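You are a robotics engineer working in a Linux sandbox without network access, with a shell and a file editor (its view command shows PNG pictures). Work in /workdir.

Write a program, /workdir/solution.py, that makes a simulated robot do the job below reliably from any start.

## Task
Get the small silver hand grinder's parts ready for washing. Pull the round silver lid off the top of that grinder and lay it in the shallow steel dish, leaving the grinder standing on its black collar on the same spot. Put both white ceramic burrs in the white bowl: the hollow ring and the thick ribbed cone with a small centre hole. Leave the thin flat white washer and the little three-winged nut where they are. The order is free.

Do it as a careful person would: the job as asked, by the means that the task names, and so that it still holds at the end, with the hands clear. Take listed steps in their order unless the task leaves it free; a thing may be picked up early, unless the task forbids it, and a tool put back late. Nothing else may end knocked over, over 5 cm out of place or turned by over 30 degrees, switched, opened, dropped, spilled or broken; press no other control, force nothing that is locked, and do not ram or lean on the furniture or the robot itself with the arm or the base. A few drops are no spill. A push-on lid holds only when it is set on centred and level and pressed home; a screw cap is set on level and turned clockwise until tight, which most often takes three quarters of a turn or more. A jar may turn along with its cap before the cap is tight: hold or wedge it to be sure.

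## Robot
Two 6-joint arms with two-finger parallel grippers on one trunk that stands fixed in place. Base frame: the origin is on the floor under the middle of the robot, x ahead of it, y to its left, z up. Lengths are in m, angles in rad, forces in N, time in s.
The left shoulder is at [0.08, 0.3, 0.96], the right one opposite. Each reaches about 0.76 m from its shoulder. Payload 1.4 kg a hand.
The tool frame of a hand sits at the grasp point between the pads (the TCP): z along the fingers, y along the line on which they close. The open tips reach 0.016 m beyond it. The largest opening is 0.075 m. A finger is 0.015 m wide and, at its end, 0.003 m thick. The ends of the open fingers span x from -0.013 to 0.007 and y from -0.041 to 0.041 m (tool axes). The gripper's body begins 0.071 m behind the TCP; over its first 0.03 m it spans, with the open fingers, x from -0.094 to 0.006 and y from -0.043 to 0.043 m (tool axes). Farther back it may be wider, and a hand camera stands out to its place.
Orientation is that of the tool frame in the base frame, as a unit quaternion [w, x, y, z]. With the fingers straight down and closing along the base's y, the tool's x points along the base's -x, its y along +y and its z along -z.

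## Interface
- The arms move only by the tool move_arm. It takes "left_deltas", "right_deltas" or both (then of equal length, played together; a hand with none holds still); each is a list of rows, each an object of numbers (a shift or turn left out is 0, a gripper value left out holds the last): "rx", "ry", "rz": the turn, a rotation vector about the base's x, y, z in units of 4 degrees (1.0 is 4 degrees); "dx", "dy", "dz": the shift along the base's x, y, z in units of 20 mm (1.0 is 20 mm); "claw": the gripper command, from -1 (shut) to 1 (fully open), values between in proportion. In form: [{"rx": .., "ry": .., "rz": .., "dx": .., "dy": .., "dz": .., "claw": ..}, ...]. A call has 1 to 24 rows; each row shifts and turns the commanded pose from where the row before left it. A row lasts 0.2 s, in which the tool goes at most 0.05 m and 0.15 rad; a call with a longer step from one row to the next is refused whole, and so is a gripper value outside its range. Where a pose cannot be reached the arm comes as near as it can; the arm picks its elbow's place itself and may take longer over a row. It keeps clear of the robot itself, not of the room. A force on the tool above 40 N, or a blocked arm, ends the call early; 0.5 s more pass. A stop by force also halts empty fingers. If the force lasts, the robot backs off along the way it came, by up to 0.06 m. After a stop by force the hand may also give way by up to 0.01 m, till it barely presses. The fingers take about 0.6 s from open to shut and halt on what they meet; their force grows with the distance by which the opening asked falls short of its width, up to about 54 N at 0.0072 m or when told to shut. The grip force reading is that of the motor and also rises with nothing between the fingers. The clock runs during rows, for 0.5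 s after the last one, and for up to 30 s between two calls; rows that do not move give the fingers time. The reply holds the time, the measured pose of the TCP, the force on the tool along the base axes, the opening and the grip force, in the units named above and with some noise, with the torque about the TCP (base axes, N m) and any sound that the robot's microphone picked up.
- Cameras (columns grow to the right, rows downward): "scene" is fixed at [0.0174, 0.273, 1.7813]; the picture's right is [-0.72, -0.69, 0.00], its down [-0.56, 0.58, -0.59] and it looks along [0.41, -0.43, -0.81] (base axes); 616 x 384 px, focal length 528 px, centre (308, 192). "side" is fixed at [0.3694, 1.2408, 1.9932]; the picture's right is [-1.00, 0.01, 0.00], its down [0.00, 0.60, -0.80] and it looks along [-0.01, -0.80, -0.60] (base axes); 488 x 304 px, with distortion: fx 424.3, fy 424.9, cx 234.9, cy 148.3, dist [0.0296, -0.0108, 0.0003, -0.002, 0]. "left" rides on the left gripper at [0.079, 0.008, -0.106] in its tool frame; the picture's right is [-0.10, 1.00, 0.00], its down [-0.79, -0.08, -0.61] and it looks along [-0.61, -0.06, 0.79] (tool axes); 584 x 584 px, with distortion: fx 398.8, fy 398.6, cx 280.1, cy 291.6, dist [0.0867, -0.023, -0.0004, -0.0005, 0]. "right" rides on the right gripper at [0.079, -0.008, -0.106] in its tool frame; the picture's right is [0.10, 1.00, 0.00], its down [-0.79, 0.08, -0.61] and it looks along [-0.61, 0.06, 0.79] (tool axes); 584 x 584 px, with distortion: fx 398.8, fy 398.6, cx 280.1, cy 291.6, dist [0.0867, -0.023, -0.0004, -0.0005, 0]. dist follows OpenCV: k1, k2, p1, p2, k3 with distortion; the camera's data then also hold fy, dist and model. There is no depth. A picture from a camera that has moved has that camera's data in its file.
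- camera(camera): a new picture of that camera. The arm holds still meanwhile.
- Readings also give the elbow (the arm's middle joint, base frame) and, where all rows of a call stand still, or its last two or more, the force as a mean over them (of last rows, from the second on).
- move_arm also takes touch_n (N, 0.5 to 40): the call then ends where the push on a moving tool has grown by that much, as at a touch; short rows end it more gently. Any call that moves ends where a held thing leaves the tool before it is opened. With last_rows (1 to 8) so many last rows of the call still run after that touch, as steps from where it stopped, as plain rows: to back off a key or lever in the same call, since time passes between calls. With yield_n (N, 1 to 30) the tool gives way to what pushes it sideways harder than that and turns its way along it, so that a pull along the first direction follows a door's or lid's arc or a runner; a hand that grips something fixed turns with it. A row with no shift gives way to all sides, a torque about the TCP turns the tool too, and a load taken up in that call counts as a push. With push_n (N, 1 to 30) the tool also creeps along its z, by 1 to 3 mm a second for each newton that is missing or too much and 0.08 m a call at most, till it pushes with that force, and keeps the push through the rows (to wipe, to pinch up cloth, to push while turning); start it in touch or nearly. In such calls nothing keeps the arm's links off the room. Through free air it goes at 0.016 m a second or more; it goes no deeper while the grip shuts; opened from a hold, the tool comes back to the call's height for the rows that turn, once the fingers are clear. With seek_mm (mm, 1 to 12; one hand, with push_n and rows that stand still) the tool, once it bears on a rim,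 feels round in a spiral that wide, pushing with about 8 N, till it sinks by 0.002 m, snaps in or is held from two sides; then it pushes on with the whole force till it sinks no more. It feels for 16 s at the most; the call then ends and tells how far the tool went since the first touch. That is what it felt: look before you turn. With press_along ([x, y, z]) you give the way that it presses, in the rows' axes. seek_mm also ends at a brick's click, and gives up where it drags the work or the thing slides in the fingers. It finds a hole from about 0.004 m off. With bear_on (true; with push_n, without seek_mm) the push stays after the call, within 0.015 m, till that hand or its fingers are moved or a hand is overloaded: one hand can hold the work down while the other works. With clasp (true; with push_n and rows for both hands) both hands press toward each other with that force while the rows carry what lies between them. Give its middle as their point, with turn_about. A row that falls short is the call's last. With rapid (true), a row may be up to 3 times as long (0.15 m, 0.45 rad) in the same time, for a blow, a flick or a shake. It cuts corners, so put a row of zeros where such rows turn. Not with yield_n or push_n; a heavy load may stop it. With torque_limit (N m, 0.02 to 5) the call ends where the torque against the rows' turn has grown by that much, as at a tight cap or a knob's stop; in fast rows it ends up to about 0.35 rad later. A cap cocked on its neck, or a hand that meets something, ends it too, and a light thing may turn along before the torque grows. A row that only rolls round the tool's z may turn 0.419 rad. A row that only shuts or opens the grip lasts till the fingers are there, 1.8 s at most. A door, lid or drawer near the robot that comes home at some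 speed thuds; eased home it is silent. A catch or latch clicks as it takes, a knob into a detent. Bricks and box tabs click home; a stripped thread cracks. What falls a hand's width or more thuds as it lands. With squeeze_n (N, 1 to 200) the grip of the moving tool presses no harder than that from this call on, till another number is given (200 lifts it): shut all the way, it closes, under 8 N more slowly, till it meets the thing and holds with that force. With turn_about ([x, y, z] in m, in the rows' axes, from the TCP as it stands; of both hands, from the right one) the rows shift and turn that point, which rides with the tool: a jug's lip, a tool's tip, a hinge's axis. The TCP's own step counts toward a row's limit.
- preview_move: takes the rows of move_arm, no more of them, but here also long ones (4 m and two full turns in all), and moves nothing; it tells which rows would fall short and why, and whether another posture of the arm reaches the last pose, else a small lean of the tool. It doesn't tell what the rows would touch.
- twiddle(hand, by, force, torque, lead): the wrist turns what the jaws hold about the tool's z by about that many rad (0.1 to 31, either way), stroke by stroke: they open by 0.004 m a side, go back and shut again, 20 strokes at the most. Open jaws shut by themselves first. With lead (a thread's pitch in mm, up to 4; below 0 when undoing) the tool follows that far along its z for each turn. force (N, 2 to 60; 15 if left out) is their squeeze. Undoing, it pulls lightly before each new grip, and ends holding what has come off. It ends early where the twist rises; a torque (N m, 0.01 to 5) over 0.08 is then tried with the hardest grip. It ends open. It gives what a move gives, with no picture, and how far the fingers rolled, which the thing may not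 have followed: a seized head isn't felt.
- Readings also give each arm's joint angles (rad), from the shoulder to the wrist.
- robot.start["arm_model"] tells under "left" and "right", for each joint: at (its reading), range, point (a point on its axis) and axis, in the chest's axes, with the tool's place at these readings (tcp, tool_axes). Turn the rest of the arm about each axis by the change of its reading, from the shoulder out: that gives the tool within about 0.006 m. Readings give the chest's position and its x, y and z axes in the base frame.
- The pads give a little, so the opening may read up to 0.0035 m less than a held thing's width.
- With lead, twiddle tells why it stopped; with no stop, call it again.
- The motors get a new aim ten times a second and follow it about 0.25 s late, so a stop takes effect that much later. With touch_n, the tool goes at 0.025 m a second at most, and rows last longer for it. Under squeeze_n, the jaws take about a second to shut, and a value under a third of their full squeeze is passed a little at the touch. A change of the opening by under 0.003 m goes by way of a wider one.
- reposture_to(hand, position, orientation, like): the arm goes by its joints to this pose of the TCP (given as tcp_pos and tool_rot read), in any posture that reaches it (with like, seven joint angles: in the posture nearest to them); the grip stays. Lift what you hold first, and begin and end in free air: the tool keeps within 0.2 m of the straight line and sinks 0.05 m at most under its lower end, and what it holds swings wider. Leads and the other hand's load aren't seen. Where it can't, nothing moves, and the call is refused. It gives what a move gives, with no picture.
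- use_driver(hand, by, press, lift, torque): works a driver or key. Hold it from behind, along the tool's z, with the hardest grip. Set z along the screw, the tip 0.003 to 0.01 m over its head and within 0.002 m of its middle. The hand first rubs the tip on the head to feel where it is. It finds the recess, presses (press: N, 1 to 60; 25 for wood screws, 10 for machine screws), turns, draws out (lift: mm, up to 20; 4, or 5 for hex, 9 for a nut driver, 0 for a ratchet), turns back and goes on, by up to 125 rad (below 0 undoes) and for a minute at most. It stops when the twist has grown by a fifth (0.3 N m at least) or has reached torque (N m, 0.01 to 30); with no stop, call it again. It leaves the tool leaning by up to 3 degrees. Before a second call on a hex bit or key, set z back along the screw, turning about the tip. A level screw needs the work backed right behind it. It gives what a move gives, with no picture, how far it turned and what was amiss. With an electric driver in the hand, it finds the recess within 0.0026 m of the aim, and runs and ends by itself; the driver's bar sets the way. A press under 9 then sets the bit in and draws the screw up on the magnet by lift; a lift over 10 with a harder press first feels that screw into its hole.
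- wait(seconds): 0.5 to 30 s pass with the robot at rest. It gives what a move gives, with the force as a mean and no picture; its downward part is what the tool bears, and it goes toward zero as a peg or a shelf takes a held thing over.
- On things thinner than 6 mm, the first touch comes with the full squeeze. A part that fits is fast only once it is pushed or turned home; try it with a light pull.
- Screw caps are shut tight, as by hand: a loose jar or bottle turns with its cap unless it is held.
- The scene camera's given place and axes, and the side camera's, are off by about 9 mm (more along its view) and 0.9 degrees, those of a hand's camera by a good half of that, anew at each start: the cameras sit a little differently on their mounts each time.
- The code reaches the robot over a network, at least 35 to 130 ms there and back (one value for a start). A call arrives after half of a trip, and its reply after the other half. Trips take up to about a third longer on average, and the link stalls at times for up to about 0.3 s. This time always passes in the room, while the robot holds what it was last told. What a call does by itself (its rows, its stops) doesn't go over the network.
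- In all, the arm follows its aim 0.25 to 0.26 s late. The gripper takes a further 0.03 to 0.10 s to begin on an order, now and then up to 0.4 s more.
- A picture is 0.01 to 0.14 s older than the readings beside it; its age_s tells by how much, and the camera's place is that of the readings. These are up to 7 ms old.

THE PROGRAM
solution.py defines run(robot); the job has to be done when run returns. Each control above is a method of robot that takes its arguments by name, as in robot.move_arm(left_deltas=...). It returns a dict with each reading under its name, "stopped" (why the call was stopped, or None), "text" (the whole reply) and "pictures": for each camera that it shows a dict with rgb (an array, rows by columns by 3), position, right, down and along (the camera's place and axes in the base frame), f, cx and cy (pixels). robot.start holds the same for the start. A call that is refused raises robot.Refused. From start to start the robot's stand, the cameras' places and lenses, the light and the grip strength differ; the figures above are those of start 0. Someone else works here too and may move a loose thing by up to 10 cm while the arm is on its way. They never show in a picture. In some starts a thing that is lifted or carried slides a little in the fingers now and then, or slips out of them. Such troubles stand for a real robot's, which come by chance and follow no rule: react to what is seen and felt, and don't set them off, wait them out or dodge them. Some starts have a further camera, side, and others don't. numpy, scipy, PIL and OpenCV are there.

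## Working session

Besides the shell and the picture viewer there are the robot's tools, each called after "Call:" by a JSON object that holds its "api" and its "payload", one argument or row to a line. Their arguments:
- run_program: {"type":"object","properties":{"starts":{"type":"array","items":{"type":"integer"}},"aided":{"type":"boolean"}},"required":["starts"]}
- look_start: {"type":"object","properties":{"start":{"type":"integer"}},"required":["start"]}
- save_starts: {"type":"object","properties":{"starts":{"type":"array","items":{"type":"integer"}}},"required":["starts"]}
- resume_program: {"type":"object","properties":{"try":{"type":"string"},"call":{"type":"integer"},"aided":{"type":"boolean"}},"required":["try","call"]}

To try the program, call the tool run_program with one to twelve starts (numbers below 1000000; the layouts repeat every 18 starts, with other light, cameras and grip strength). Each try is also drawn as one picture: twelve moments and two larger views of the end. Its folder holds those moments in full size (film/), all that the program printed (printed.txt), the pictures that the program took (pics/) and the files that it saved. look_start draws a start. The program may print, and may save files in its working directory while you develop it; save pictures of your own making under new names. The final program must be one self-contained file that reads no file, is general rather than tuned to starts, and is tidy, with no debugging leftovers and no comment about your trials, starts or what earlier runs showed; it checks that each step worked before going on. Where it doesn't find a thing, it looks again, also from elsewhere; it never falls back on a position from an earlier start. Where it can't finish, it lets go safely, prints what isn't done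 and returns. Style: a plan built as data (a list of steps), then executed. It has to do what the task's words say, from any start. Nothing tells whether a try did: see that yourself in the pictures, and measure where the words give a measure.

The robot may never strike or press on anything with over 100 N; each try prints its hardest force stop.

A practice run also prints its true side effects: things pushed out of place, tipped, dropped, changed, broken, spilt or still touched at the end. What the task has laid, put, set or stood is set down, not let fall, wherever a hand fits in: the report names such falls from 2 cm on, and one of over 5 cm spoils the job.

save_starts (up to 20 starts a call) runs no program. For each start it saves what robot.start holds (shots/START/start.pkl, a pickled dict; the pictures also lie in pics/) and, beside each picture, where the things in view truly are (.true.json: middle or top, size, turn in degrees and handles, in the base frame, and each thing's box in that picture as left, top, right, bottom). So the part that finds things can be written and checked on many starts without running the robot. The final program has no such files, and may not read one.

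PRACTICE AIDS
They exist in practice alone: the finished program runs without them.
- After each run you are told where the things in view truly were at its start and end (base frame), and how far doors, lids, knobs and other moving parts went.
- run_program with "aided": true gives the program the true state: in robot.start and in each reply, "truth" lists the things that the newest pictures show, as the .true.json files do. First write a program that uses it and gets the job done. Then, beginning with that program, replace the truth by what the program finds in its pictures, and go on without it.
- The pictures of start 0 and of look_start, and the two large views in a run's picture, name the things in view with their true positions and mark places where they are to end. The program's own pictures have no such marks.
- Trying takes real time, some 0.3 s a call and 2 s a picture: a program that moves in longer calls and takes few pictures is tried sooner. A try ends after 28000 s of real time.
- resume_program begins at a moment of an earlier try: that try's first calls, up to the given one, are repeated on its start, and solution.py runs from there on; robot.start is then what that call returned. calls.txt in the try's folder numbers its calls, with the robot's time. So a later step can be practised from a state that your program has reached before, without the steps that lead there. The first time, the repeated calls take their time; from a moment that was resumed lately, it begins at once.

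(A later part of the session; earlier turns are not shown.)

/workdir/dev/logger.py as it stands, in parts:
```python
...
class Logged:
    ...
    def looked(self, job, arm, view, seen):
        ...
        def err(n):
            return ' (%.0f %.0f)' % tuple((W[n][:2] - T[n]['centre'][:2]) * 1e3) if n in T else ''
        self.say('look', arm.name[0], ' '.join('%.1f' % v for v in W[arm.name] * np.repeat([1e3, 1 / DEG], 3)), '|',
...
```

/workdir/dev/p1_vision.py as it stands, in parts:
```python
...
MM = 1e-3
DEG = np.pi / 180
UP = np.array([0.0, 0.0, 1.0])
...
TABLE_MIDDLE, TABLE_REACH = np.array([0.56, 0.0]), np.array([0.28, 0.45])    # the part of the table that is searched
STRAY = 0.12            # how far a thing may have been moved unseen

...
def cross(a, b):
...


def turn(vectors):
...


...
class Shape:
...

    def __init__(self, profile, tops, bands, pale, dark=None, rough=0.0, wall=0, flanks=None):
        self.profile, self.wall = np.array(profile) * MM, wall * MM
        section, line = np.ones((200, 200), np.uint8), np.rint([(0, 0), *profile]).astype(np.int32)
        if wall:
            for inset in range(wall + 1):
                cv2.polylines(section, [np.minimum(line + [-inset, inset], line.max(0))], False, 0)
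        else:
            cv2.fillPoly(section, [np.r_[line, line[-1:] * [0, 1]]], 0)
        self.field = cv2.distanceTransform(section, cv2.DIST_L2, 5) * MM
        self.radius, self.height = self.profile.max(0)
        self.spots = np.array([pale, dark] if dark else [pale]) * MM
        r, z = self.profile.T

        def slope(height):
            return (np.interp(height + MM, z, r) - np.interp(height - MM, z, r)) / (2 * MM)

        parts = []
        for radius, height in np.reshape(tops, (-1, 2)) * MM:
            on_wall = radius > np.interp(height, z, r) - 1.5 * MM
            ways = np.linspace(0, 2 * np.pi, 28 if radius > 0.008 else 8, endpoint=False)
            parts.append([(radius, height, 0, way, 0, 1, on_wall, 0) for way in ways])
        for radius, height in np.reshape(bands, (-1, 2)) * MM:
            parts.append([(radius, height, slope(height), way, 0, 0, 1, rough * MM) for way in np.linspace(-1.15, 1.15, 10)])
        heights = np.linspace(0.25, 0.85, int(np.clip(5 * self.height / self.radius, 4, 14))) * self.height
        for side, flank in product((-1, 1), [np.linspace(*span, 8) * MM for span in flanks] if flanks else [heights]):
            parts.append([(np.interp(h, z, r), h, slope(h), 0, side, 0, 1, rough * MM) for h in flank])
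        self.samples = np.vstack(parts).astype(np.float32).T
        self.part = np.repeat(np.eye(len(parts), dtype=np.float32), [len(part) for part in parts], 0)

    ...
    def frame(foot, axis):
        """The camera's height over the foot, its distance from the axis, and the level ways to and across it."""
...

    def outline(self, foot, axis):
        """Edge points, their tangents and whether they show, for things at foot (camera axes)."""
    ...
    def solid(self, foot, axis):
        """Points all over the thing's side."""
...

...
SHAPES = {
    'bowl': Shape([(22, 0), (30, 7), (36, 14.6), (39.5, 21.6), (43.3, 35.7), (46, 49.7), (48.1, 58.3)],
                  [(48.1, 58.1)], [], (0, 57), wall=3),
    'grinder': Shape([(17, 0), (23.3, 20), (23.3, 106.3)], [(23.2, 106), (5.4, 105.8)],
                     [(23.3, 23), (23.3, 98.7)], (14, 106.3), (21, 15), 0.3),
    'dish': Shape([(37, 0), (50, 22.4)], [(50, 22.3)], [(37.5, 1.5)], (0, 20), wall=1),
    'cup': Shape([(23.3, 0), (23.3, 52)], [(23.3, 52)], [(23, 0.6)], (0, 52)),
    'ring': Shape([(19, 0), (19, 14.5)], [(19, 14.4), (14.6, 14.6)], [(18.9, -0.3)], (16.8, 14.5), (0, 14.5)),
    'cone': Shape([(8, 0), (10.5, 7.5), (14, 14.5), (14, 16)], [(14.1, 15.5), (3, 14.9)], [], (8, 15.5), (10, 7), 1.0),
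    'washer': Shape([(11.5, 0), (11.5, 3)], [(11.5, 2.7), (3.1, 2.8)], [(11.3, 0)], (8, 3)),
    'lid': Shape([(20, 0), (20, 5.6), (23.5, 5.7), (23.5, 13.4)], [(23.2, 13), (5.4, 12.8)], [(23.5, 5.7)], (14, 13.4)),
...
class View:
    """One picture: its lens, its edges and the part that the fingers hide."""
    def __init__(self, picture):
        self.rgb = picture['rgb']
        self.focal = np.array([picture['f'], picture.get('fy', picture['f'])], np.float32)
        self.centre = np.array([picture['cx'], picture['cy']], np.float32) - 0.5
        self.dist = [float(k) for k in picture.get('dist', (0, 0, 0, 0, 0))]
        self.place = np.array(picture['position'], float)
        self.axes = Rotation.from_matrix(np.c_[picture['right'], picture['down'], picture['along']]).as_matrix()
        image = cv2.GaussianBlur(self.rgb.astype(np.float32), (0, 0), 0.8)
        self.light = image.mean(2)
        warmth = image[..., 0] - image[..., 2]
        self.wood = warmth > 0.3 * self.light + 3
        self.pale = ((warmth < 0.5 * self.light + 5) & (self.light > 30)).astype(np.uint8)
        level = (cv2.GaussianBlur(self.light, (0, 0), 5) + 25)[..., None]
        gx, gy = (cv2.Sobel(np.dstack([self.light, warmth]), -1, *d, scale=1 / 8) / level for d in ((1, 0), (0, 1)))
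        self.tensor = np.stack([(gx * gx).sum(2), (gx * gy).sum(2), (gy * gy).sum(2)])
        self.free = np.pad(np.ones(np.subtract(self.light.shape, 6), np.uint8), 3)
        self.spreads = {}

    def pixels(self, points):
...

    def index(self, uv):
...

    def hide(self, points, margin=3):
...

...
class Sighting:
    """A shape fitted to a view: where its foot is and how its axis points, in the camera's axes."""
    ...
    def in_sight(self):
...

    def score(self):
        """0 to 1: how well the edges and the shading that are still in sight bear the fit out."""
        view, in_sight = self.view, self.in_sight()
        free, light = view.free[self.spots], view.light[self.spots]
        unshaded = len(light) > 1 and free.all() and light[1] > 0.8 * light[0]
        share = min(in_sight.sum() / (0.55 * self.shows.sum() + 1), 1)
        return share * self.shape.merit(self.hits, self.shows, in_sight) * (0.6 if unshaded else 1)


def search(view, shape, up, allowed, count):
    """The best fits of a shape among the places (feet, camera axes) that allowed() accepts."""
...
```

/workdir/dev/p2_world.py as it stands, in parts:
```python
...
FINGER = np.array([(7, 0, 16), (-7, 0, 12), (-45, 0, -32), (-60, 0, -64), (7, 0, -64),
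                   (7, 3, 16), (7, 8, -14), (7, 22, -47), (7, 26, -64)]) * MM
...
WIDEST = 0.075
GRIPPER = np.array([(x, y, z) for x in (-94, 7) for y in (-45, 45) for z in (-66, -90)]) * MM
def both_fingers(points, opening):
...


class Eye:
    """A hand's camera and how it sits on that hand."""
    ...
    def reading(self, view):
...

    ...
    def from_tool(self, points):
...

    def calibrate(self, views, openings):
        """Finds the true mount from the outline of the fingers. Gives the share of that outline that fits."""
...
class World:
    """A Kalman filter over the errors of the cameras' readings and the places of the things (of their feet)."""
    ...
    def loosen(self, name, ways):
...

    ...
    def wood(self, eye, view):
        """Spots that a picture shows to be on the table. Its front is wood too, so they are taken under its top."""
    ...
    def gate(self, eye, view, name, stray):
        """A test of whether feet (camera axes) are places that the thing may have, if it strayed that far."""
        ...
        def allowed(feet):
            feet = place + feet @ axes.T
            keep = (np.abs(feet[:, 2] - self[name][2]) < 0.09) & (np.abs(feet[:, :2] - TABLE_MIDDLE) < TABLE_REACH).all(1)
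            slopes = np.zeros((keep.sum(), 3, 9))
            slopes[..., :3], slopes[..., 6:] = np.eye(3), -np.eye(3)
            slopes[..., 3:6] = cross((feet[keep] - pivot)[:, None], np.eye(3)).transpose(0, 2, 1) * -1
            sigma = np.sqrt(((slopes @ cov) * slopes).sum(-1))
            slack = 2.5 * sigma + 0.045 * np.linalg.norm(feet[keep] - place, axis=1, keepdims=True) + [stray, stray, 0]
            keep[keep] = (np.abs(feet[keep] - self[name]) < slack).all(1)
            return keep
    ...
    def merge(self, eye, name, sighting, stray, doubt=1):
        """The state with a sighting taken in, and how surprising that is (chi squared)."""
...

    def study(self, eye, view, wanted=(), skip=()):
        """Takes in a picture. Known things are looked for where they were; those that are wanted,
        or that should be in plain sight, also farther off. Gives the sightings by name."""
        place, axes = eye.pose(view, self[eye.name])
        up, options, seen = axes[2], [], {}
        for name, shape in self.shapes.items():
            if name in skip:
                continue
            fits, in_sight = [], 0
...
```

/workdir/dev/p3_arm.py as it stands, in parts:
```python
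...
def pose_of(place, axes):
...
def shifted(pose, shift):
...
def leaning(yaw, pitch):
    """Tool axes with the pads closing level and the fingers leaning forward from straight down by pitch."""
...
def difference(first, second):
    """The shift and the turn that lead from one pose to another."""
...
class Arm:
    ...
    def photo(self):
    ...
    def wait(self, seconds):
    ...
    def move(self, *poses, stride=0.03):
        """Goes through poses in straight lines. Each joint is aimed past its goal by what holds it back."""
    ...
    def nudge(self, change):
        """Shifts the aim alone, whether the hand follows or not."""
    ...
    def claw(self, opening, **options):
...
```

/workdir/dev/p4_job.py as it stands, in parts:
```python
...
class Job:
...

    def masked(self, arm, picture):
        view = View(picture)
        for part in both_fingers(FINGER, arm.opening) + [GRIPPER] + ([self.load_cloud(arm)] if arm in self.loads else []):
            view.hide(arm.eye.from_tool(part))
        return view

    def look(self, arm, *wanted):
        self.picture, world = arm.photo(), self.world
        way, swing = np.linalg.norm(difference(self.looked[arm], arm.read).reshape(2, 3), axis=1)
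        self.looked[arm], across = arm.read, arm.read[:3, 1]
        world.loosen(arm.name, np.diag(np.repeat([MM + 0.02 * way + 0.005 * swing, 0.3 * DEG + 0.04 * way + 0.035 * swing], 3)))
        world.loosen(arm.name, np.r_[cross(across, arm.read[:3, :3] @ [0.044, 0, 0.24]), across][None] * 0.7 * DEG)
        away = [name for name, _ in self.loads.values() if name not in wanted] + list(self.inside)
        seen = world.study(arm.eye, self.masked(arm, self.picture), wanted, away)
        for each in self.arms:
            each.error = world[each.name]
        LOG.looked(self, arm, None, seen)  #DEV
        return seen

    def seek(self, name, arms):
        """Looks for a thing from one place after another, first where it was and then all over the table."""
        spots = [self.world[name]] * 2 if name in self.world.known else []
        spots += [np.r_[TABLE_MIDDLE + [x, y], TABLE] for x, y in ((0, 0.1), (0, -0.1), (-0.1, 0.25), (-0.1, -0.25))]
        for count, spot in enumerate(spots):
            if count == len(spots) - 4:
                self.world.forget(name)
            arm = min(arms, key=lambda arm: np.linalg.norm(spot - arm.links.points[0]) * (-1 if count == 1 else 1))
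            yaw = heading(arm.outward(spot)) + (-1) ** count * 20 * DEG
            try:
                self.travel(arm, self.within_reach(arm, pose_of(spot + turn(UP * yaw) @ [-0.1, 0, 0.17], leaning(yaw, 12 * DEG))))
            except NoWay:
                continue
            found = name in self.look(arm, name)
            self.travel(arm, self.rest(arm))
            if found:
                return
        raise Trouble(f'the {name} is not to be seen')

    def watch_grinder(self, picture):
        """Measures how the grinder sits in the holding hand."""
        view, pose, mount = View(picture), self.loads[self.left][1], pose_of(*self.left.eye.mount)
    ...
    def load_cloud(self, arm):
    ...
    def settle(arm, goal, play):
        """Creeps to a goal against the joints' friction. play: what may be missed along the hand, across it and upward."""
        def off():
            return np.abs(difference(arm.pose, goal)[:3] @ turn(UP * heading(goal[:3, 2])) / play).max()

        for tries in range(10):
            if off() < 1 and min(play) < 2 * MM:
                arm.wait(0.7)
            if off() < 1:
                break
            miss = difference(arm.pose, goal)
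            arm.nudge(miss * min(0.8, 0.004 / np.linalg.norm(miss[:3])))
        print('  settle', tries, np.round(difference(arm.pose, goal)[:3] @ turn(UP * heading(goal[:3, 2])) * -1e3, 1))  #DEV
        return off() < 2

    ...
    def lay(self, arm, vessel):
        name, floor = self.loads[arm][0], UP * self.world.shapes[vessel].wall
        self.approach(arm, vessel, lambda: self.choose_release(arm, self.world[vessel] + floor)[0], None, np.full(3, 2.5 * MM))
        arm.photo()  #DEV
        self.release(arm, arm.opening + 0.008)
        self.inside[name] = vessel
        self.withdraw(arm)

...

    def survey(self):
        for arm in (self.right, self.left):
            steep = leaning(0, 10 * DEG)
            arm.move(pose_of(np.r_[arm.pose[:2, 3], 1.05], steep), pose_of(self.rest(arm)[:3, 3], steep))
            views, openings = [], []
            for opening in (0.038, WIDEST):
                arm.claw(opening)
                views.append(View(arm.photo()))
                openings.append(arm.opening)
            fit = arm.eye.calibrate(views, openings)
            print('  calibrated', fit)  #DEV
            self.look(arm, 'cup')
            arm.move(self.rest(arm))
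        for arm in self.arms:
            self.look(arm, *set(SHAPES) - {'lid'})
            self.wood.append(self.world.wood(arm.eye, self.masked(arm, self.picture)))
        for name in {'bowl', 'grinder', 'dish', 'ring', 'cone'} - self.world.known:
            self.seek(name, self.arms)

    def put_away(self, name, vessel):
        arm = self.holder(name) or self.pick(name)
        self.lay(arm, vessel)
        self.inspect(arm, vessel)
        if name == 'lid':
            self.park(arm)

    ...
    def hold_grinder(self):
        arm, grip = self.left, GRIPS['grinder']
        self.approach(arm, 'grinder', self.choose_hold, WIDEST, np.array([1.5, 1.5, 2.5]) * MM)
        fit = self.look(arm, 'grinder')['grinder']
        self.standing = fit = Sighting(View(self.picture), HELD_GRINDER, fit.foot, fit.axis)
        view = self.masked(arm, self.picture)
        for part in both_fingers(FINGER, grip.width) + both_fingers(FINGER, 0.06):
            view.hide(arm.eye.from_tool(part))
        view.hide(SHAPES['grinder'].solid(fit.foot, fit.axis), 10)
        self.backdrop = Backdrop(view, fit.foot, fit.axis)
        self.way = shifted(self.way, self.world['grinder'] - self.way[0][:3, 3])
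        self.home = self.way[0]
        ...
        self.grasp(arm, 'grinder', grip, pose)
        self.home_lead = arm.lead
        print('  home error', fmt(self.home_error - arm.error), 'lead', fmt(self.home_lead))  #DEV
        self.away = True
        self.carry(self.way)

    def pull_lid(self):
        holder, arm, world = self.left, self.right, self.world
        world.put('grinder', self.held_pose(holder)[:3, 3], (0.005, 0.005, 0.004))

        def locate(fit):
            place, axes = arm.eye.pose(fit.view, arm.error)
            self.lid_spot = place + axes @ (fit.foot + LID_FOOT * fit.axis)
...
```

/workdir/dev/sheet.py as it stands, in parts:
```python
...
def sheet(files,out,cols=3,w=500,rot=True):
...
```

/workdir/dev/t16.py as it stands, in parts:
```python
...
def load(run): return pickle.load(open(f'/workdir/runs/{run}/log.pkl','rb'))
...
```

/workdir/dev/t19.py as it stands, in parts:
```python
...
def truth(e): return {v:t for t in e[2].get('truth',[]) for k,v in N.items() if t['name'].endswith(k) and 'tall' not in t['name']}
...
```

View /workdir/dev/z.png

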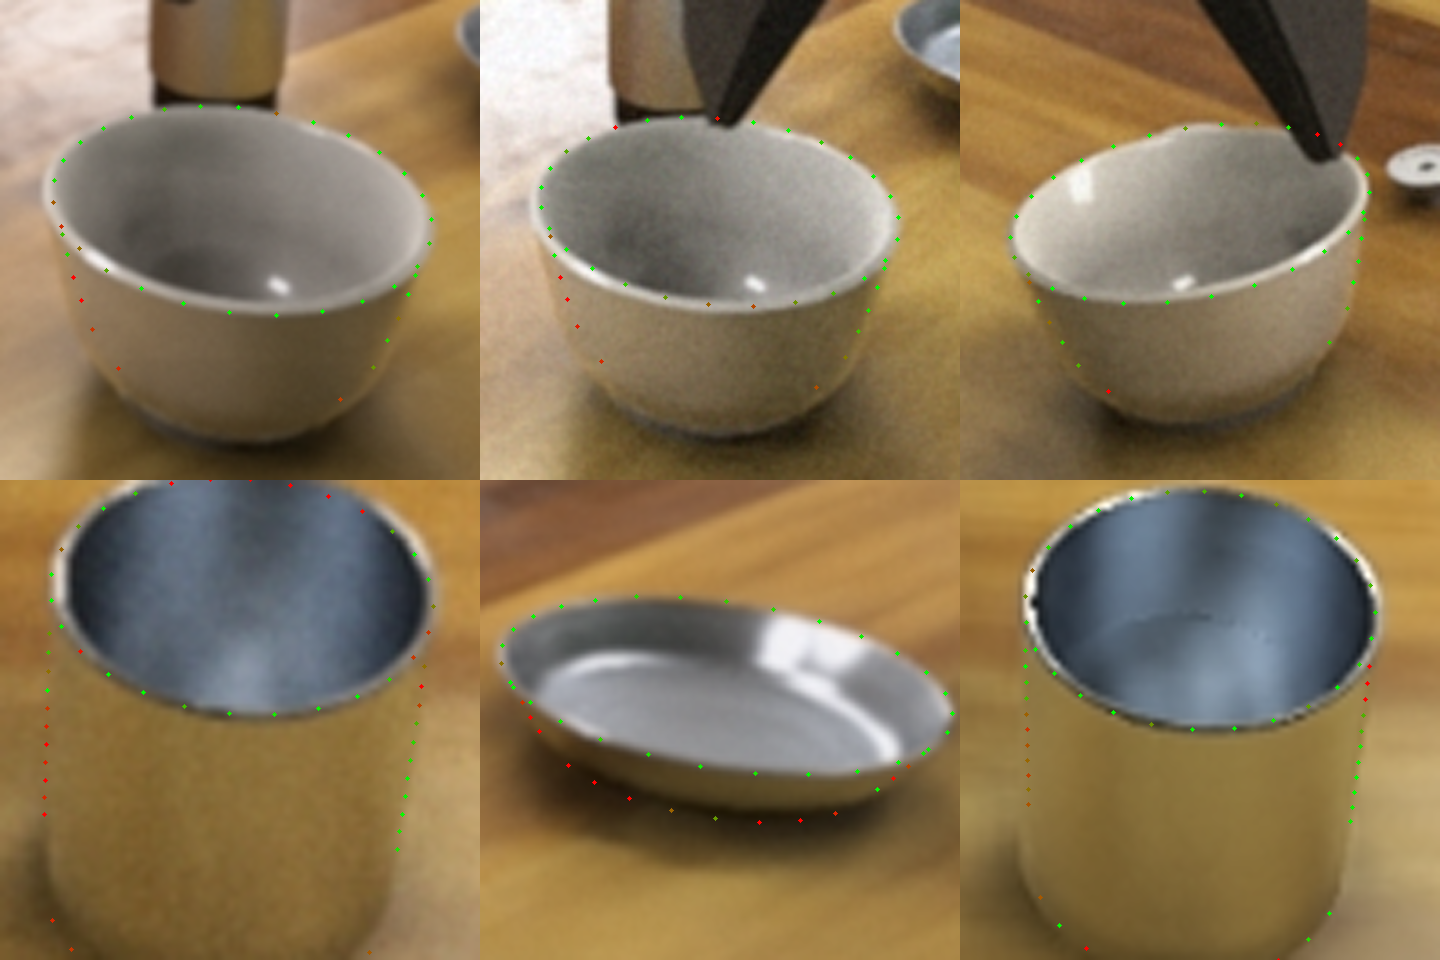

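```bash
cd /workdir/dev; awk '$1>=165 && $1<=222' /workdir/runs/022_start1/trace.txt | grep -v "travel"| cut -c1-150; python3 show.py 4 440 022_start1 180 183 194 196 
```

```text
165   grasp lid 0.0456
167   pull -0.0 [ 0.1 -1.4  2.4 -0.6  0.  -0.2] [-0.3 -1.   2.5 -0.4  0.  -0.2] [-4.3  0.1 -5.1] [-4.4  1.7 -1.5] 0.0456 False
169   pull 6.4 [-0.5 -2.2  2.6 -0.7  0.1 -0.3] [ 0.  -0.8  9.1 -0.1 -0.1 -0.1] [-4.1  0.4 -0.4] [-2.2  1.5 -1.4] 0.0452 False
171   pull 6.5 [-0.2 -2.8  6.  -0.5  0.  -0.4] [ 0.6 -1.3 12.6 -0.2 -0.  -0.1] [-4.6  1.3 -5. ] [-2.4  1.  -0.4] 0.0452 False
173   pull 6.5 [ 0.1 -4.   9.  -0.8 -0.  -0.3] [ 1.1 -2.4 15.7 -0.8 -0.  -0.1] [-4.6  0.7 -6.2] [-2.6  0.9 -0.4] 0.0452 False
175   pull 22.4 [ 1.4 -1.8  6.7  0.4 -0.4  0.1] [ 1.9 -0.8 29.1 -0.  -0.5  0.3] [ 0.   0.2 -1.2] [-2.3  0.2 -1.2] 0.0452 True
176    move r -1.8 1.5 -0.1 0.3 0.8 0.0 F [-1.  -0.9 -2.5] w 0.0452
177    move r -3.0 -0.0 3.9 0.2 -0.3 0.1 F [ 4.4 -0.1  2.7] w 0.0452
178    move l -1.7 3.5 -8.3 1.4 0.9 0.5 F [0.4 0.2 0.4] w 0.046
178 STEP lay the lid in the dish T290
178   goal dish [ 0.553 -0.193  0.925] yaw 12 pitch 54
179    move r -1.9 -0.1 -1.7 1.8 1.0 0.2 F [-1.7 -0.5  0.5] w 0.0452
180 look r -1.5 -2.6 -0.3 -3.5 -0.8 2.0 | cup 0.71/1 (-3 -2) dish 0.69/1 (-3 -2) wash 0.68/20 (-7 -5) t79
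181    move r 1.1 0.9 2.2 -0.2 -0.4 -0.2 F [-3.9 -1.3 -0.1] w 0.0452
181   settle 0 [1.2 0.7 2.2]
182 look r -0.2 -2.7 -0.8 -3.5 -0.5 2.0 | dish 0.78/1 (-3 -2) t82
183    move r 2.7 0.1 6.9 0.2 -1.1 0.0 F [-4.4  0.1  0.5] w 0.0452
193   settle 9 [4.5 1.3 5.4]
194    move r -17.9 -4.9 -26.9 -1.6 6.0 -0.5 F [ 3.1  1.1 -0.4] w 0.0452
194   goal dish [ 0.553 -0.193  0.925] yaw 12 pitch 54
195    move r 1.1 -0.4 1.7 0.2 -0.1 0.0 F [ 0.6  1.5 -1.3] w 0.0452
196 look r -0.3 -1.3 -0.8 -3.4 -0.5 2.0 | wash 0.75/15 (-4 -4) cup 0.53/1 (-3 -2) dish 0.65/1* (-0 -2) t84
196   goal dish [ 0.506 -0.202  0.925] yaw 12 pitch 54
197    move r -2.6 -1.4 -4.0 -0.5 0.5 -0.5 F [ 3.8 -0.6  0.8] w 0.0452
198 look r 1.5 -2.3 -0.1 -3.6 -0.2 1.6 | dish 0.80/1 (0 -2) cup 0.76/1 (-3 -2) wash 0.69/3 (-15 -12) t86
199    move r 1.1 0.3 0.1 0.0 0.1 -0.0 F [-3.9 -1.2  0.4] w 0.0452
199   settle 0 [1.1 0.1 0.1]
200 look r 2.4 -2.6 0.7 -3.3 -0.6 1.7 | cup 0.57/0 (-3 -2) dish 0.60/14 (-1 -2) t89
201    move r 3.8 1.3 7.8 0.3 -1.5 0.1 F [-4.8 -1.1  1.3] w 0.0452
211   settle 9 [ 5.1 -0.3  6.4]
212    move r -20.1 -5.1 -28.4 -1.7 6.4 -0.5 F [2.9 0.1 0.7] w 0.0452
212   goal dish [ 0.506 -0.202  0.925] yaw 12 pitch 54
213    move r 1.3 2.2 0.3 0.5 -0.0 0.3 F [-0.1 -1.  -2.9] w 0.0452
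214 look r 2.9 -2.8 -0.4 -3.6 -0.4 1.7 | wash 0.77/1 (-10 -9) cup 0.69/2 (-3 -2) dish 0.63/2* (2 -2) t91
214   goal dish [ 0.451 -0.214  0.925] yaw 12 pitch 54
215    move r 0.0 -2.7 0.4 -0.2 -0.0 -0.4 F [3.4 1.3 0.6] w 0.0452
216 look r 3.1 -1.0 -0.4 -3.6 -0.7 1.9 | dish 0.80/1 (2 -2) cup 0.72/1 (-3 -2) wash 0.60/6 (-10 -10) bowl 0.33/2 (-2 0) t93
217    move r 5.1 3.2 8.2 0.2 -1.5 -0.0 F [-3.2 -0.7  0.8] w 0.0452Traceback (most recent call last):
  File "/workdir/dev/show.py", line 18, in <module>
    else: ims.append(pic(log,notes,int(a)))
                     ~~~^^^^^^^^^^^^^^^^^^
  File "/workdir/dev/show.py", line 7, in pic
    name,p=list(log[i][2]['pictures'].items())[0];v=View(p);im=cv2.resize(v.rgb[...,::-1],None,fx=k,fy=k).copy()
           ~~~~~~~~~~~~~~~~~~~~~~~~~~~~~~~~~~~^^^
IndexError: list index out of range
```

```bash
cd /workdir/dev; cat > t21.py <<'E'
# in-hand fits
from t19 import *
from sheet import sheet
import glob
ims=[]
def eye_of(n):
    eye=Eye.__new__(Eye);eye.name=n['arm'];eye.told=n['told'];eye.mount=n['mount'];return eye
if __name__=='__main__':
  for run in sys.argv[2:]:
    log,notes=load(run);last=None;cnt=0
    for i,n in notes.items():
        if n['arm'] not in n['loads'] or n['loads'][n['arm']][0]!=sys.argv[1]: cnt=0;continue
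        cnt+=1
        if cnt>2: continue
        name,pose=n['loads'][n['arm']];eye=eye_of(n);v=View(log[i][2]['pictures'][n['arm']])
        for part in both_fingers(FINGER,n['opening'])+[GRIPPER]: v.hide(eye.from_tool(part),1)
        mount=pose_of(*eye.mount);fits=[];t=time.time()
        for swing,slide in product((0,-12,12),(0,-4,-8,4)):
            g=np.linalg.inv(mount)@pose_of(0,turn([0,swing*DEG,0]))@pose@pose_of(UP*slide*MM,np.eye(3))
            fits.append(Sighting(v,SHAPES[name],g[:3,3],g[:3,2]))
        f=max(fits,key=Sighting.score)
        foot=eye.mount[0]+eye.mount[1]@f.foot;ax=eye.mount[1]@f.axis
        print(run,i,'%.2f (%.2f)'%(f.score(),fits[0].score()),'shift',np.round((foot-pose[:3,3])@pose[:3,:3]*1e3,1),'y %.1f'%(foot[1]*1e3),'swing',np.round(cross(pose[:3,2],ax)/DEG,1),'%.2f s'%(time.time()-t))
        if cnt==1:
            P,T,sh=f.shape.outline(f.foot,f.axis);uv=v.pixels(P);m=uv[sh].mean(0).astype(int);h=int(f.size*1.5)+4;k=360/(2*h)
            pad=cv2.copyMakeBorder(v.rgb[...,::-1],100,100,100,100,0)
            im=cv2.resize(pad[m[1]-h+100:m[1]+h+100,m[0]-h+100:m[0]+h+100],(360,360),interpolation=cv2.INTER_CUBIC)
            for u,hit in zip(uv[f.in_sight()],f.hits[f.in_sight()]): cv2.circle(im,tuple(np.round((u-m+h+.5)*k-.5).astype(int)),2,(0,int(255*hit),int(255*(1-hit))),-1)
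            ims.append(np.ascontiguousarray(im[::-1,::-1]))
  sheet(ims,f'z_{sys.argv[1]}.png',len(ims),360,rot=False)
E
for n in ring cone lid; do python3 t21.py $n 022_start1 022_start15 022_start16 022_start17 ; done; python3 -c "
import cv2,numpy as np
a=[cv2.imread(f'z_{n}.png')[:,:1440] for n in ('ring','cone','lid')];cv2.imwrite('z.png',np.vstack(a))"
```

```text
022_start1 66 0.65 (0.65) shift [-0.5  0.1  0.4] y -0.0 swing [ 0.3 -1.5 -0.1] 0.07 s
022_start1 70 0.64 (0.17) shift [-3.3  0.9 -4.9] y -0.1 swing [-0.3 15.9  0.1] 0.07 s
022_start15 29 0.66 (0.66) shift [-4.8  2.2  3.8] y 0.1 swing [ 0.2  1.8 -0.1] 0.07 s
022_start15 31 0.58 (0.58) shift [-3.9  1.7  3.3] y -0.0 swing [ 0.3  1.1 -0.2] 0.06 s
022_start16 31 0.70 (0.70) shift [ 0.7 -0.4  2. ] y -0.1 swing [ 0.5 -0.4 -0.2] 0.08 s
022_start16 34 0.71 (0.69) shift [ 0.9 -0.5  1.8] y -0.1 swing [ 0.5 -0.7 -0.2] 0.08 s
022_start17 29 0.69 (0.40) shift [-0.9  0.3  4.5] y -0.0 swing [ 0.2  0.9 -0.1] 0.07 s
022_start17 33 0.60 (0.28) shift [-1.5  0.5  4.9] y 0.0 swing [ 0.3  0.8 -0.1] 0.07 s
022_start1 93 0.71 (0.24) shift [ 3.3 -1.   3.9] y 0.1 swing [-3.5  2.8  3. ] 0.06 s
022_start1 96 0.81 (0.18) shift [3.2 0.  3.7] y 1.0 swing [-5.2  3.8  4.3] 0.06 s
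022_start15 63 0.88 (0.80) shift [-0.  -2.3  1.5] y -1.2 swing [ 3.4  1.6 -3.9] 0.07 s
022_start15 67 0.87 (0.80) shift [ 1.1 -4.2  0.2] y -1.2 swing [ 2.9  6.2 -3.4] 0.06 s
022_start16 60 0.83 (0.83) shift [-0.9  2.8  1.7] y -0.1 swing [ 0.4  4.2 -0.3] 0.05 s
022_start16 62 0.84 (0.84) shift [-1.8  7.6  3.4] y 0.5 swing [-1.  15.5  1. ] 0.08 s
022_start17 54 0.82 (0.82) shift [-1.   2.   1.2] y -0.1 swing [ 0.1  3.7 -0.1] 0.08 s
022_start17 56 0.82 (0.82) shift [-1.3  2.6  1.3] y -0.2 swing [ 0.1  3.7 -0.1] 0.06 s
022_start1 180 0.69 (0.37) shift [-0.  -0.9 -7.3] y -0.0 swing [-0.2  1.7  0.2] 0.08 s
022_start1 182 0.53 (0.48) shift [ -2.1 -11.1  -7.2] y 1.1 swing [ 0.3  1.6 -0.4] 0.08 s
022_start1 287 0.70 (0.42) shift [-0.3 -2.4 -7.4] y 0.0 swing [-0.1  4.6  0.1] 0.08 s
022_start1 289 0.69 (0.36) shift [-0.7 -3.2 -7.1] y 0.4 swing [-0.6  4.1  0.8] 0.07 s
022_start1 306 0.71 (0.36) shift [-0.1 -2.  -7.3] y -0.1 swing [-0.2  4.   0.2] 0.06 s
022_start1 308 0.68 (0.31) shift [-0.5 -3.7 -7.1] y 0.2 swing [-0.4  4.1  0.6] 0.06 s
022_start1 325 0.76 (0.30) shift [-0.1 -2.2 -6.8] y -0.1 swing [-0.6  2.6  0.9] 0.06 s
022_start1 327 0.67 (0.28) shift [-0.1 -1.7 -6.2] y -0.1 swing [ 0.   0.4 -0. ] 0.07 s
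022_start15 146 0.63 (0.63) shift [-0.1  0.7 -1.7] y 0.2 swing [ 0.3  1.7 -0.4] 0.08 s
022_start15 148 0.68 (0.68) shift [-0.2 -0.8 -1. ] y 0.1 swing [ 0.2  0.1 -0.2] 0.08 s
022_start16 113 0.62 (0.56) shift [  4.5  21.4 -11.9] y 1.1 swing [-0.7  5.3  1. ] 0.09 s
022_start16 115 0.75 (0.75) shift [-0.  -0.2 -0.3] y -0.0 swing [ 0.1 -0.7 -0.1] 0.09 s
022_start17 122 0.69 (0.55) shift [ 0.1 -1.1 -3.6] y -0.1 swing [ 0.4  1.1 -0.6] 0.09 s
022_start17 124 0.71 (0.44) shift [-1.   8.1 -4.7] y 1.8 swing [ 0.3  2.2 -0.4] 0.09 s
```

View /workdir/dev/z.png

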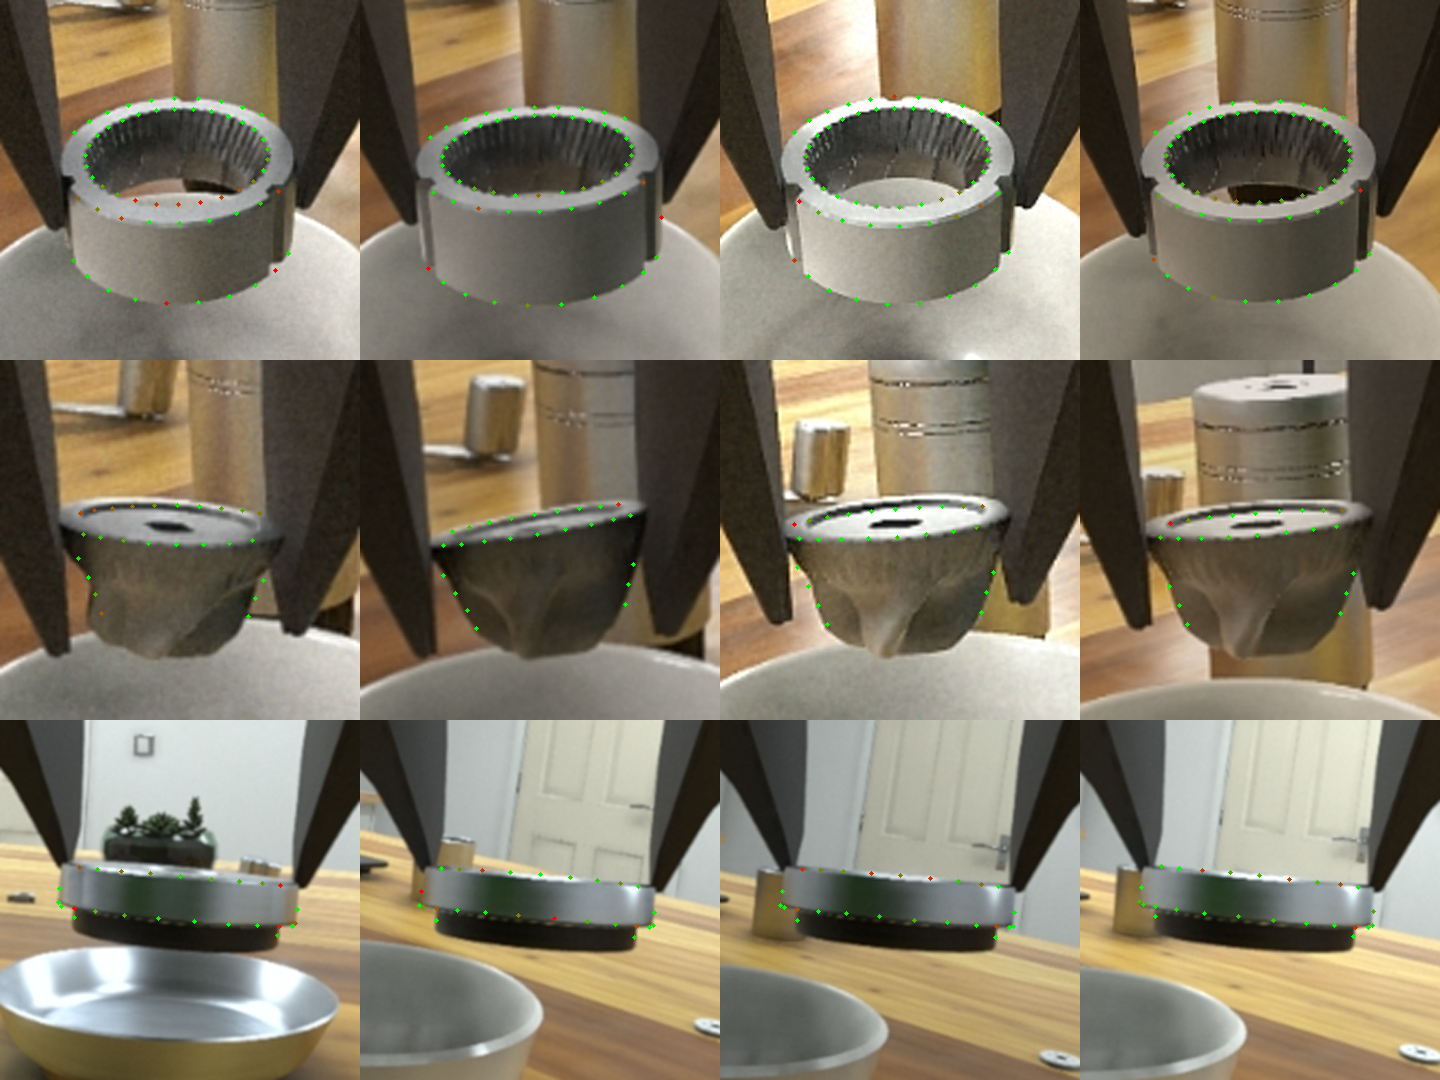

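```bash
cd /workdir/dev; cat > t22.py <<'E'
from t19 import *
import glob,collections
R=collections.defaultdict(list)
for run in [r.split('/')[-1] for r in sorted(glob.glob('/workdir/runs/018*')+glob.glob('/workdir/runs/022*'))]:
    log,notes=load(run)
    for i,n in notes.items():
        if not n['fits'] or not log[i][2].get('pictures'): continue
        rgb=log[i][2]['pictures'][n['arm']]['rgb'];v=View(log[i][2]['pictures'][n['arm']]);T=truth(log[i])
        typ=np.median(v.light[v.wood])
        for name,(foot,axis,cov,note) in n['fits'].items():
            sh=SHAPES[name];sp=foot+sh.spots@[sh.frame(foot,axis)[2],axis];l=v.light[v.index(v.pixels(sp))][0]
            ok=name not in T or np.linalg.norm(n['things'][name][:2]-T[name]['centre'][:2])<0.04
            if name in T or name=='washer':R[name,ok].append((l/typ,note[0]))
for k in sorted(R):
    a=np.array(R[k]);print(k,len(a),'light',np.percentile(a[:,0],[0,2,10,50,100]).round(2),'score',np.percentile(a[:,1],[0,10,50,90]).round(2))
E
python3 t22.py; grep -h "settle" /workdir/runs/022*/trace.txt /workdir/runs/018*/trace.txt | awk '{print $3}' | sort -n | uniq -c | tr '\n' ' '
```

```text
('bowl', np.False_) 35 light [0.14 0.16 0.21 0.33 6.65] score [0.33 0.36 0.51 0.64]
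('bowl', np.True_) 147 light [0.07 0.19 0.63 0.92 5.15] score [0.32 0.41 0.63 0.78]
('cone', np.True_) 114 light [0.24 0.63 1.63 1.93 2.81] score [0.31 0.66 0.86 0.92]
('cup', np.False_) 9 light [0.45 0.46 0.46 0.53 0.74] score [0.33 0.36 0.46 0.65]
('cup', np.True_) 81 light [0.15 0.15 0.4  0.72 3.25] score [0.31 0.42 0.61 0.83]
('dish', np.False_) 2 light [1.05 1.07 1.14 1.49 1.93] score [0.4  0.42 0.52 0.62]
('dish', np.True_) 157 light [0.09 0.14 0.28 1.04 3.13] score [0.33 0.45 0.63 0.83]
('grinder', np.True_) 164 light [0.18 0.2  0.36 1.36 2.81] score [0.31 0.4  0.7  0.89]
('ring', np.True_) 68 light [1.02 1.16 1.31 1.63 2.3 ] score [0.34 0.62 0.82 0.89]
('washer', np.False_) 11 light [0.55 0.57 0.66 1.35 1.52] score [0.49 0.49 0.62 0.66]
('washer', np.True_) 203 light [0.55 0.61 1.43 1.87 6.33] score [0.32 0.58 0.75 0.85]
     96 0      36 1      29 2      16 3      10 4       1 5       7 6       4 7       8 9 
```

```bash
cd /workdir/dev; cp p1_vision.py old22_p1.py; cp p2_world.py old22_p2.py; cp p4_job.py old22_p4.py; python3 - <<'E'
s=open('p1_vision.py').read()
s=s.replace("""STRAY = 0.12 ""","""RANGE = 0.78            # beyond this distance from the robot nothing is searched for
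STRAY = 0.12 """)
s=s.replace("dark=None, rough=0.0, wall=0, flanks=None):\n        self.profile, self.wall = np.array(profile) * MM, wall * MM","dark=None, rough=0.0, wall=0, flanks=None, white=False):\n        self.profile, self.wall, self.white = np.array(profile) * MM, wall * MM, white")
s=s.replace("[], (0, 57), wall=3)","[], (0, 57), wall=3, white=True)")
s=s.replace("(16.8, 14.5), (0, 14.5))","(16.8, 14.5), (0, 14.5), white=True)")
s=s.replace("(8, 15.5), (10, 7), 1.0)","(8, 15.5), (10, 7), 1.0, white=True)")
s=s.replace("[(11.3, 0)], (8, 3))","[(11.3, 0)], (8, 3), white=True)")
s=s.replace("""        self.pale = (""","""        self.dim = 0.5 * np.median(self.light[self.wood]) if self.wood.any() else 0
        self.pale = (""")
s=s.replace("""        unshaded = len(light) > 1 and free.all() and light[1] > 0.8 * light[0]
""","""        unshaded = len(light) > 1 and free.all() and light[1] > 0.8 * light[0]
        dull = self.shape.white and free[0] and light[0] < view.dim
""").replace("(0.6 if unshaded else 1)","(0.6 if unshaded or dull else 1)")
open('p1_vision.py','w').write(s)

s=open('p2_world.py').read()
s=s.replace("""            keep = (np.abs(feet[:, 2] - self[name][2]) < 0.09) & (np.abs(feet[:, :2] - TABLE_MIDDLE) < TABLE_REACH).all(1)
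""","""            keep = ((np.abs(feet[:, 2] - self[name][2]) < 0.09) & (np.hypot(*feet.T[:2]) < RANGE)
                    & (np.abs(feet[:, :2] - TABLE_MIDDLE) < TABLE_REACH).all(1))
""")
s=s[:s.index("    def study(")]+'''    def candidates(self, eye, view, name, wanted):
        """Fits that may be a thing, each with how far it would have strayed. A known thing is looked for where it was;
        one that is wanted, or that should be in plain sight, also farther off."""
        place, axes = eye.pose(view, self[eye.name])
        shape, up, fits, in_sight = self.shapes[name], axes[2], [], 0
        if name in self.known:
            foot = (self[name] - place) @ axes
            in_sight = view.free[view.index(view.pixels(shape.solid(foot, up)))].mean()
            fits = [Sighting(view, shape, foot, up)] if in_sight > 0.2 else []
            fits += search(view, shape, up, self.gate(eye, view, name, 0), 3)
        options = list(product(fits, (0, STRAY)))
        if max([fit.score() for fit in fits], default=0) < (0.65 if wanted else 0.45 if in_sight > 0.5 else 0):
            options += [(fit, STRAY) for fit in search(view, shape, up, self.gate(eye, view, name, STRAY), 5)]
        return options

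    def study(self, views, wanted=(), skip=()):
        """Takes in the views of some eyes, the clearest sighting first. Gives a sighting for each thing that was seen."""
        options = [(eye, name, fit, stray) for eye, view in views.items() for name in self.shapes if name not in skip
                   for fit, stray in self.candidates(eye, view, name, name in wanted)]
        seen = {}
        while options:
            surprises = [self.merge(*option)[2] for option in options]
            merits = [fit.score() - 0.012 * surprise - (0.12 + 0.5 * max(0.7 - fit.score(), 0) if stray else 0)
                      for (_, _, fit, stray), surprise in zip(options, surprises)]
            best = int(np.argmax(merits))
            if merits[best] < 0.3:
                break
            eye, name, fit, stray = options[best]
            fit.note = (fit.score(), surprises[best], stray)  #DEV
            doubt = max((0.7 / fit.score()) ** 2, 1) * max(surprises[best] / 3, 1)
            self.x, self.cov, _ = self.merge(eye, name, fit, STRAY if name == 'washer' else stray, doubt)
            self.known.add(name)
            seen[name] = fit
            fit.view.hide(fit.shape.solid(fit.foot, fit.axis))
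            options = [(*option[:3], 0) if option[1] == name else option for option in options if option[:2] != (eye, name)]
        return seen
'''
open('p2_world.py','w').write(s)

s=open('p4_job.py').read()
a=s.index("    def masked(");b=s.index("    def seek(")
s=s[:a]+'''    def masked(self, arm, picture):
        view = View(picture)
        for part in both_fingers(FINGER, arm.opening) + [GRIPPER]:
            view.hide(arm.eye.from_tool(part))
        if arm in self.loads:
            if self.loads[arm][0] != 'grinder':
                self.watch_load(arm, view)
            view.hide(arm.eye.from_tool(self.load_cloud(arm)))
        return view

    def take_in(self, pictures, wanted):
        """Updates the world from a picture of each of some hands."""
        world, views = self.world, {}
        for arm, picture in pictures.items():
            views[arm.eye] = self.masked(arm, picture)
            read = pose_of(*arm.eye.reading(views[arm.eye]))
            way, swing = np.linalg.norm(difference(self.looked[arm], read).reshape(2, 3), axis=1)
            self.looked[arm], across = read, read[:3, 1]
            world.loosen(arm.name, np.diag(np.repeat([MM + 0.02 * way + 0.005 * swing, 0.3 * DEG + 0.04 * way + 0.035 * swing], 3)))
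            world.loosen(arm.name, np.r_[cross(across, read[:3, :3] @ [0.044, 0, 0.24]), across][None] * 0.7 * DEG)
        away = [name for name, _ in self.loads.values() if name not in wanted] + list(self.inside)
        seen = world.study(views, wanted, away)
        for arm in self.arms:
            arm.error = world[arm.name]
        LOG.looked(self, list(pictures)[-1], None, seen)  #DEV
        return seen

    def look(self, arm, *wanted):
        self.picture = arm.photo()
        return self.take_in({arm: self.picture}, wanted)

    def watch_load(self, arm, view):
        """Measures how far a small thing has slid down in the fingers."""
        name, pose = self.loads[arm]
        shape, (axis, foot) = self.world.shapes[name], (np.linalg.inv(pose_of(*arm.eye.mount)) @ pose)[:3, 2:].T
        fits = [Sighting(view, shape, foot - slide * MM * axis, axis) for slide in (0, 4, 8)]
        fit = max(fits, key=lambda fit: fit.score() - 15 * np.linalg.norm(fit.foot - foot))
        if fit.score() > 0.5:
            rise = np.linalg.lstsq(np.c_[fit.x[:3], -axis], foot + axis * shape.height / 2, rcond=None)[0][1]
            self.loads[arm] = name, shifted(pose, pose[:3, 2] * rise)
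            print('   slid', name, round(fit.score(), 2), round(rise * 1e3, 1))  #DEV

'''+s[b:]

a=s.index("    def survey(");b=s.index("    def put_away(")
s=s[:a]+'''    def survey(self):
        """Each hand finds its camera's mount from its own fingers, and looks over the table's near edge and then across it."""
        near, needed = {}, {'bowl', 'grinder', 'dish', 'ring', 'cone'}
        for arm in self.arms:
            steep, views, openings = leaning(0, 12 * DEG), [], []
            arm.move(pose_of(np.r_[arm.pose[:2, 3], 1.05], steep), pose_of(np.r_[self.rest(arm)[:2, 3], 1.06], steep))
            for opening in (0.038, WIDEST):
                arm.claw(opening)
                near[arm] = arm.photo()
                views.append(View(near[arm]))
                openings.append(arm.opening)
            fit = arm.eye.calibrate(views, openings)
            print('  calibrated', fit)  #DEV
            arm.move(self.rest(arm))
        for pictures in ({arm: arm.photo() for arm in self.arms}, near):
            self.take_in(pictures, (needed | {'cup', 'washer'}) - self.world.known)
            self.wood += [self.world.wood(arm.eye, self.masked(arm, picture)) for arm, picture in pictures.items()]
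        for name in needed - self.world.known:
            self.seek(name, self.arms)

'''+s[b:]

s=s.replace("""        for tries in range(10):
            if off() < 1 and min(play) < 2 * MM:
                arm.wait(0.7)
            if off() < 1:
                break
""","""        lead = arm.lead
        for tries in range(10):
            if off() < 1 and min(play) < 2 * MM:
                arm.wait(0.7)
            if off() < 1:
                break
            if np.linalg.norm((arm.lead - lead)[:3]) > 0.014:
                print('  BLOCKED')  #DEV
                arm.nudge(lead - arm.lead)
                break
""")
s=s.replace("""how it creeps""","")
s=s.replace('''        """Creeps to a goal against the joints' friction. play: what may be missed along the hand, across it and upward."""''',
'''        """Creeps to a goal against the joints' friction, and stops pushing where more than that holds the hand back.
        play: what may be missed along the hand, across it and upward."""''')
s=s.replace("None, np.full(3, 2.5 * MM))","None, np.array([3, 3, 4]) * MM)")
open('p4_job.py','w').write(s)
E
cat > t23.py <<'E'
# pooled survey on logged rest views
from t21 import *
import glob
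for run in [r.split('/')[-1] for r in sorted(glob.glob('/workdir/runs/01[78]*')+glob.glob('/workdir/runs/022*'))]:
    log,notes=load(run);idx=sorted(notes)[:4]
    rest,steep=(idx[2:4],idx[:2]) if run[:3]=='022' else (idx[:2],[])
    eyes={notes[i]['arm']:eye_of(notes[i]) for i in rest};W=World(list(eyes.values()));T={};t=time.time()
    for ii in (rest,steep):
        views={}
        for i in ii:
            n=notes[i];e=eyes[n['arm']];v=views[e]=View(log[i][2]['pictures'][n['arm']]);T.update(truth(log[i]))
            for part in both_fingers(FINGER,0.075)+[GRIPPER]: v.hide(e.from_tool(part))
            W.loosen(e.name,np.diag(np.repeat([0.004,1.5*DEG],3)))
        W.study(views,set(SHAPES)-{'lid'}-W.known)
    T.setdefault('washer',{'centre':np.array(T['cone']['centre'])+[0.135,-0.042,0]});T.setdefault('cup',{'centre':np.array(T['cone']['centre'])+[-0.125,-0.346,0]})
    print(run,' '.join(f"{n[:4]} "+('(%.0f %.0f)'%tuple((W[n][:2]-T[n]['centre'][:2])*1e3) if n in W.known else '--') for n in SHAPES if n!='lid'),'%.0f s'%(time.time()-t))
E
python3 t23.py
```

```text
017_start0 bowl (-1 5) grin (0 7) dish (3 6) cup -- ring (-2 6) cone (-2 7) wash (-1 9) 11 s
017_start2 bowl (-1 2) grin (-0 4) dish (1 3) cup (373 614) ring (-2 3) cone (-1 4) wash (-1 7) 9 s
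017_start4 bowl (-1 1) grin (1 4) dish (1 2) cup (2 1) ring (-2 5) cone (-0 4) wash (-1 7) 9 s
018_start0 bowl (-0 3) grin (1 5) dish (5 3) cup -- ring (-2 6) cone (-1 6) wash (-1 8) 14 s
018_start1 bowl (0 -3) grin (-2 -5) dish (-5 -4) cup (-7 -3) ring (2 -4) cone (1 -5) wash (1 -7) 10 s
018_start3 bowl (2 -1) grin (1 -1) dish (1 0) cup -- ring (2 -0) cone (3 -1) wash (5 -2) 11 s
018_start5 bowl (1 -2) grin (0 -1) dish (1 -1) cup (1 -2) ring (2 -0) cone (2 -1) wash (30 -22) 10 s
022_start1 bowl (0 -3) grin (-1 -5) dish (-5 -5) cup (-6 -4) ring (2 -2) cone (1 -4) wash (0 -5) 13 s
022_start12 bowl (2 -2) grin (0 -2) dish (0 -1) cup -- ring (3 -1) cone (2 -2) wash (2 -1) 16 s
022_start14 bowl (-9 -1) grin (-5 2) dish (-25 2) cup (4 -3) ring (-7 1) cone (-11 -0) wash (-14 -5) 13 s
022_start15 bowl (2 -2) grin (2 -3) dish (1 -3) cup (-0 -3) ring (2 -1) cone (2 -1) wash (1 -1) 12 s
022_start16 bowl (1 1) grin (1 -1) dish (-1 -2) cup (-1 -2) ring (0 1) cone (1 0) wash (4 -1) 13 s
022_start17 bowl (-0 1) grin (-0 2) dish (0 1) cup (-1 1) ring (-0 2) cone (-0 2) wash (-0 4) 14 s
```

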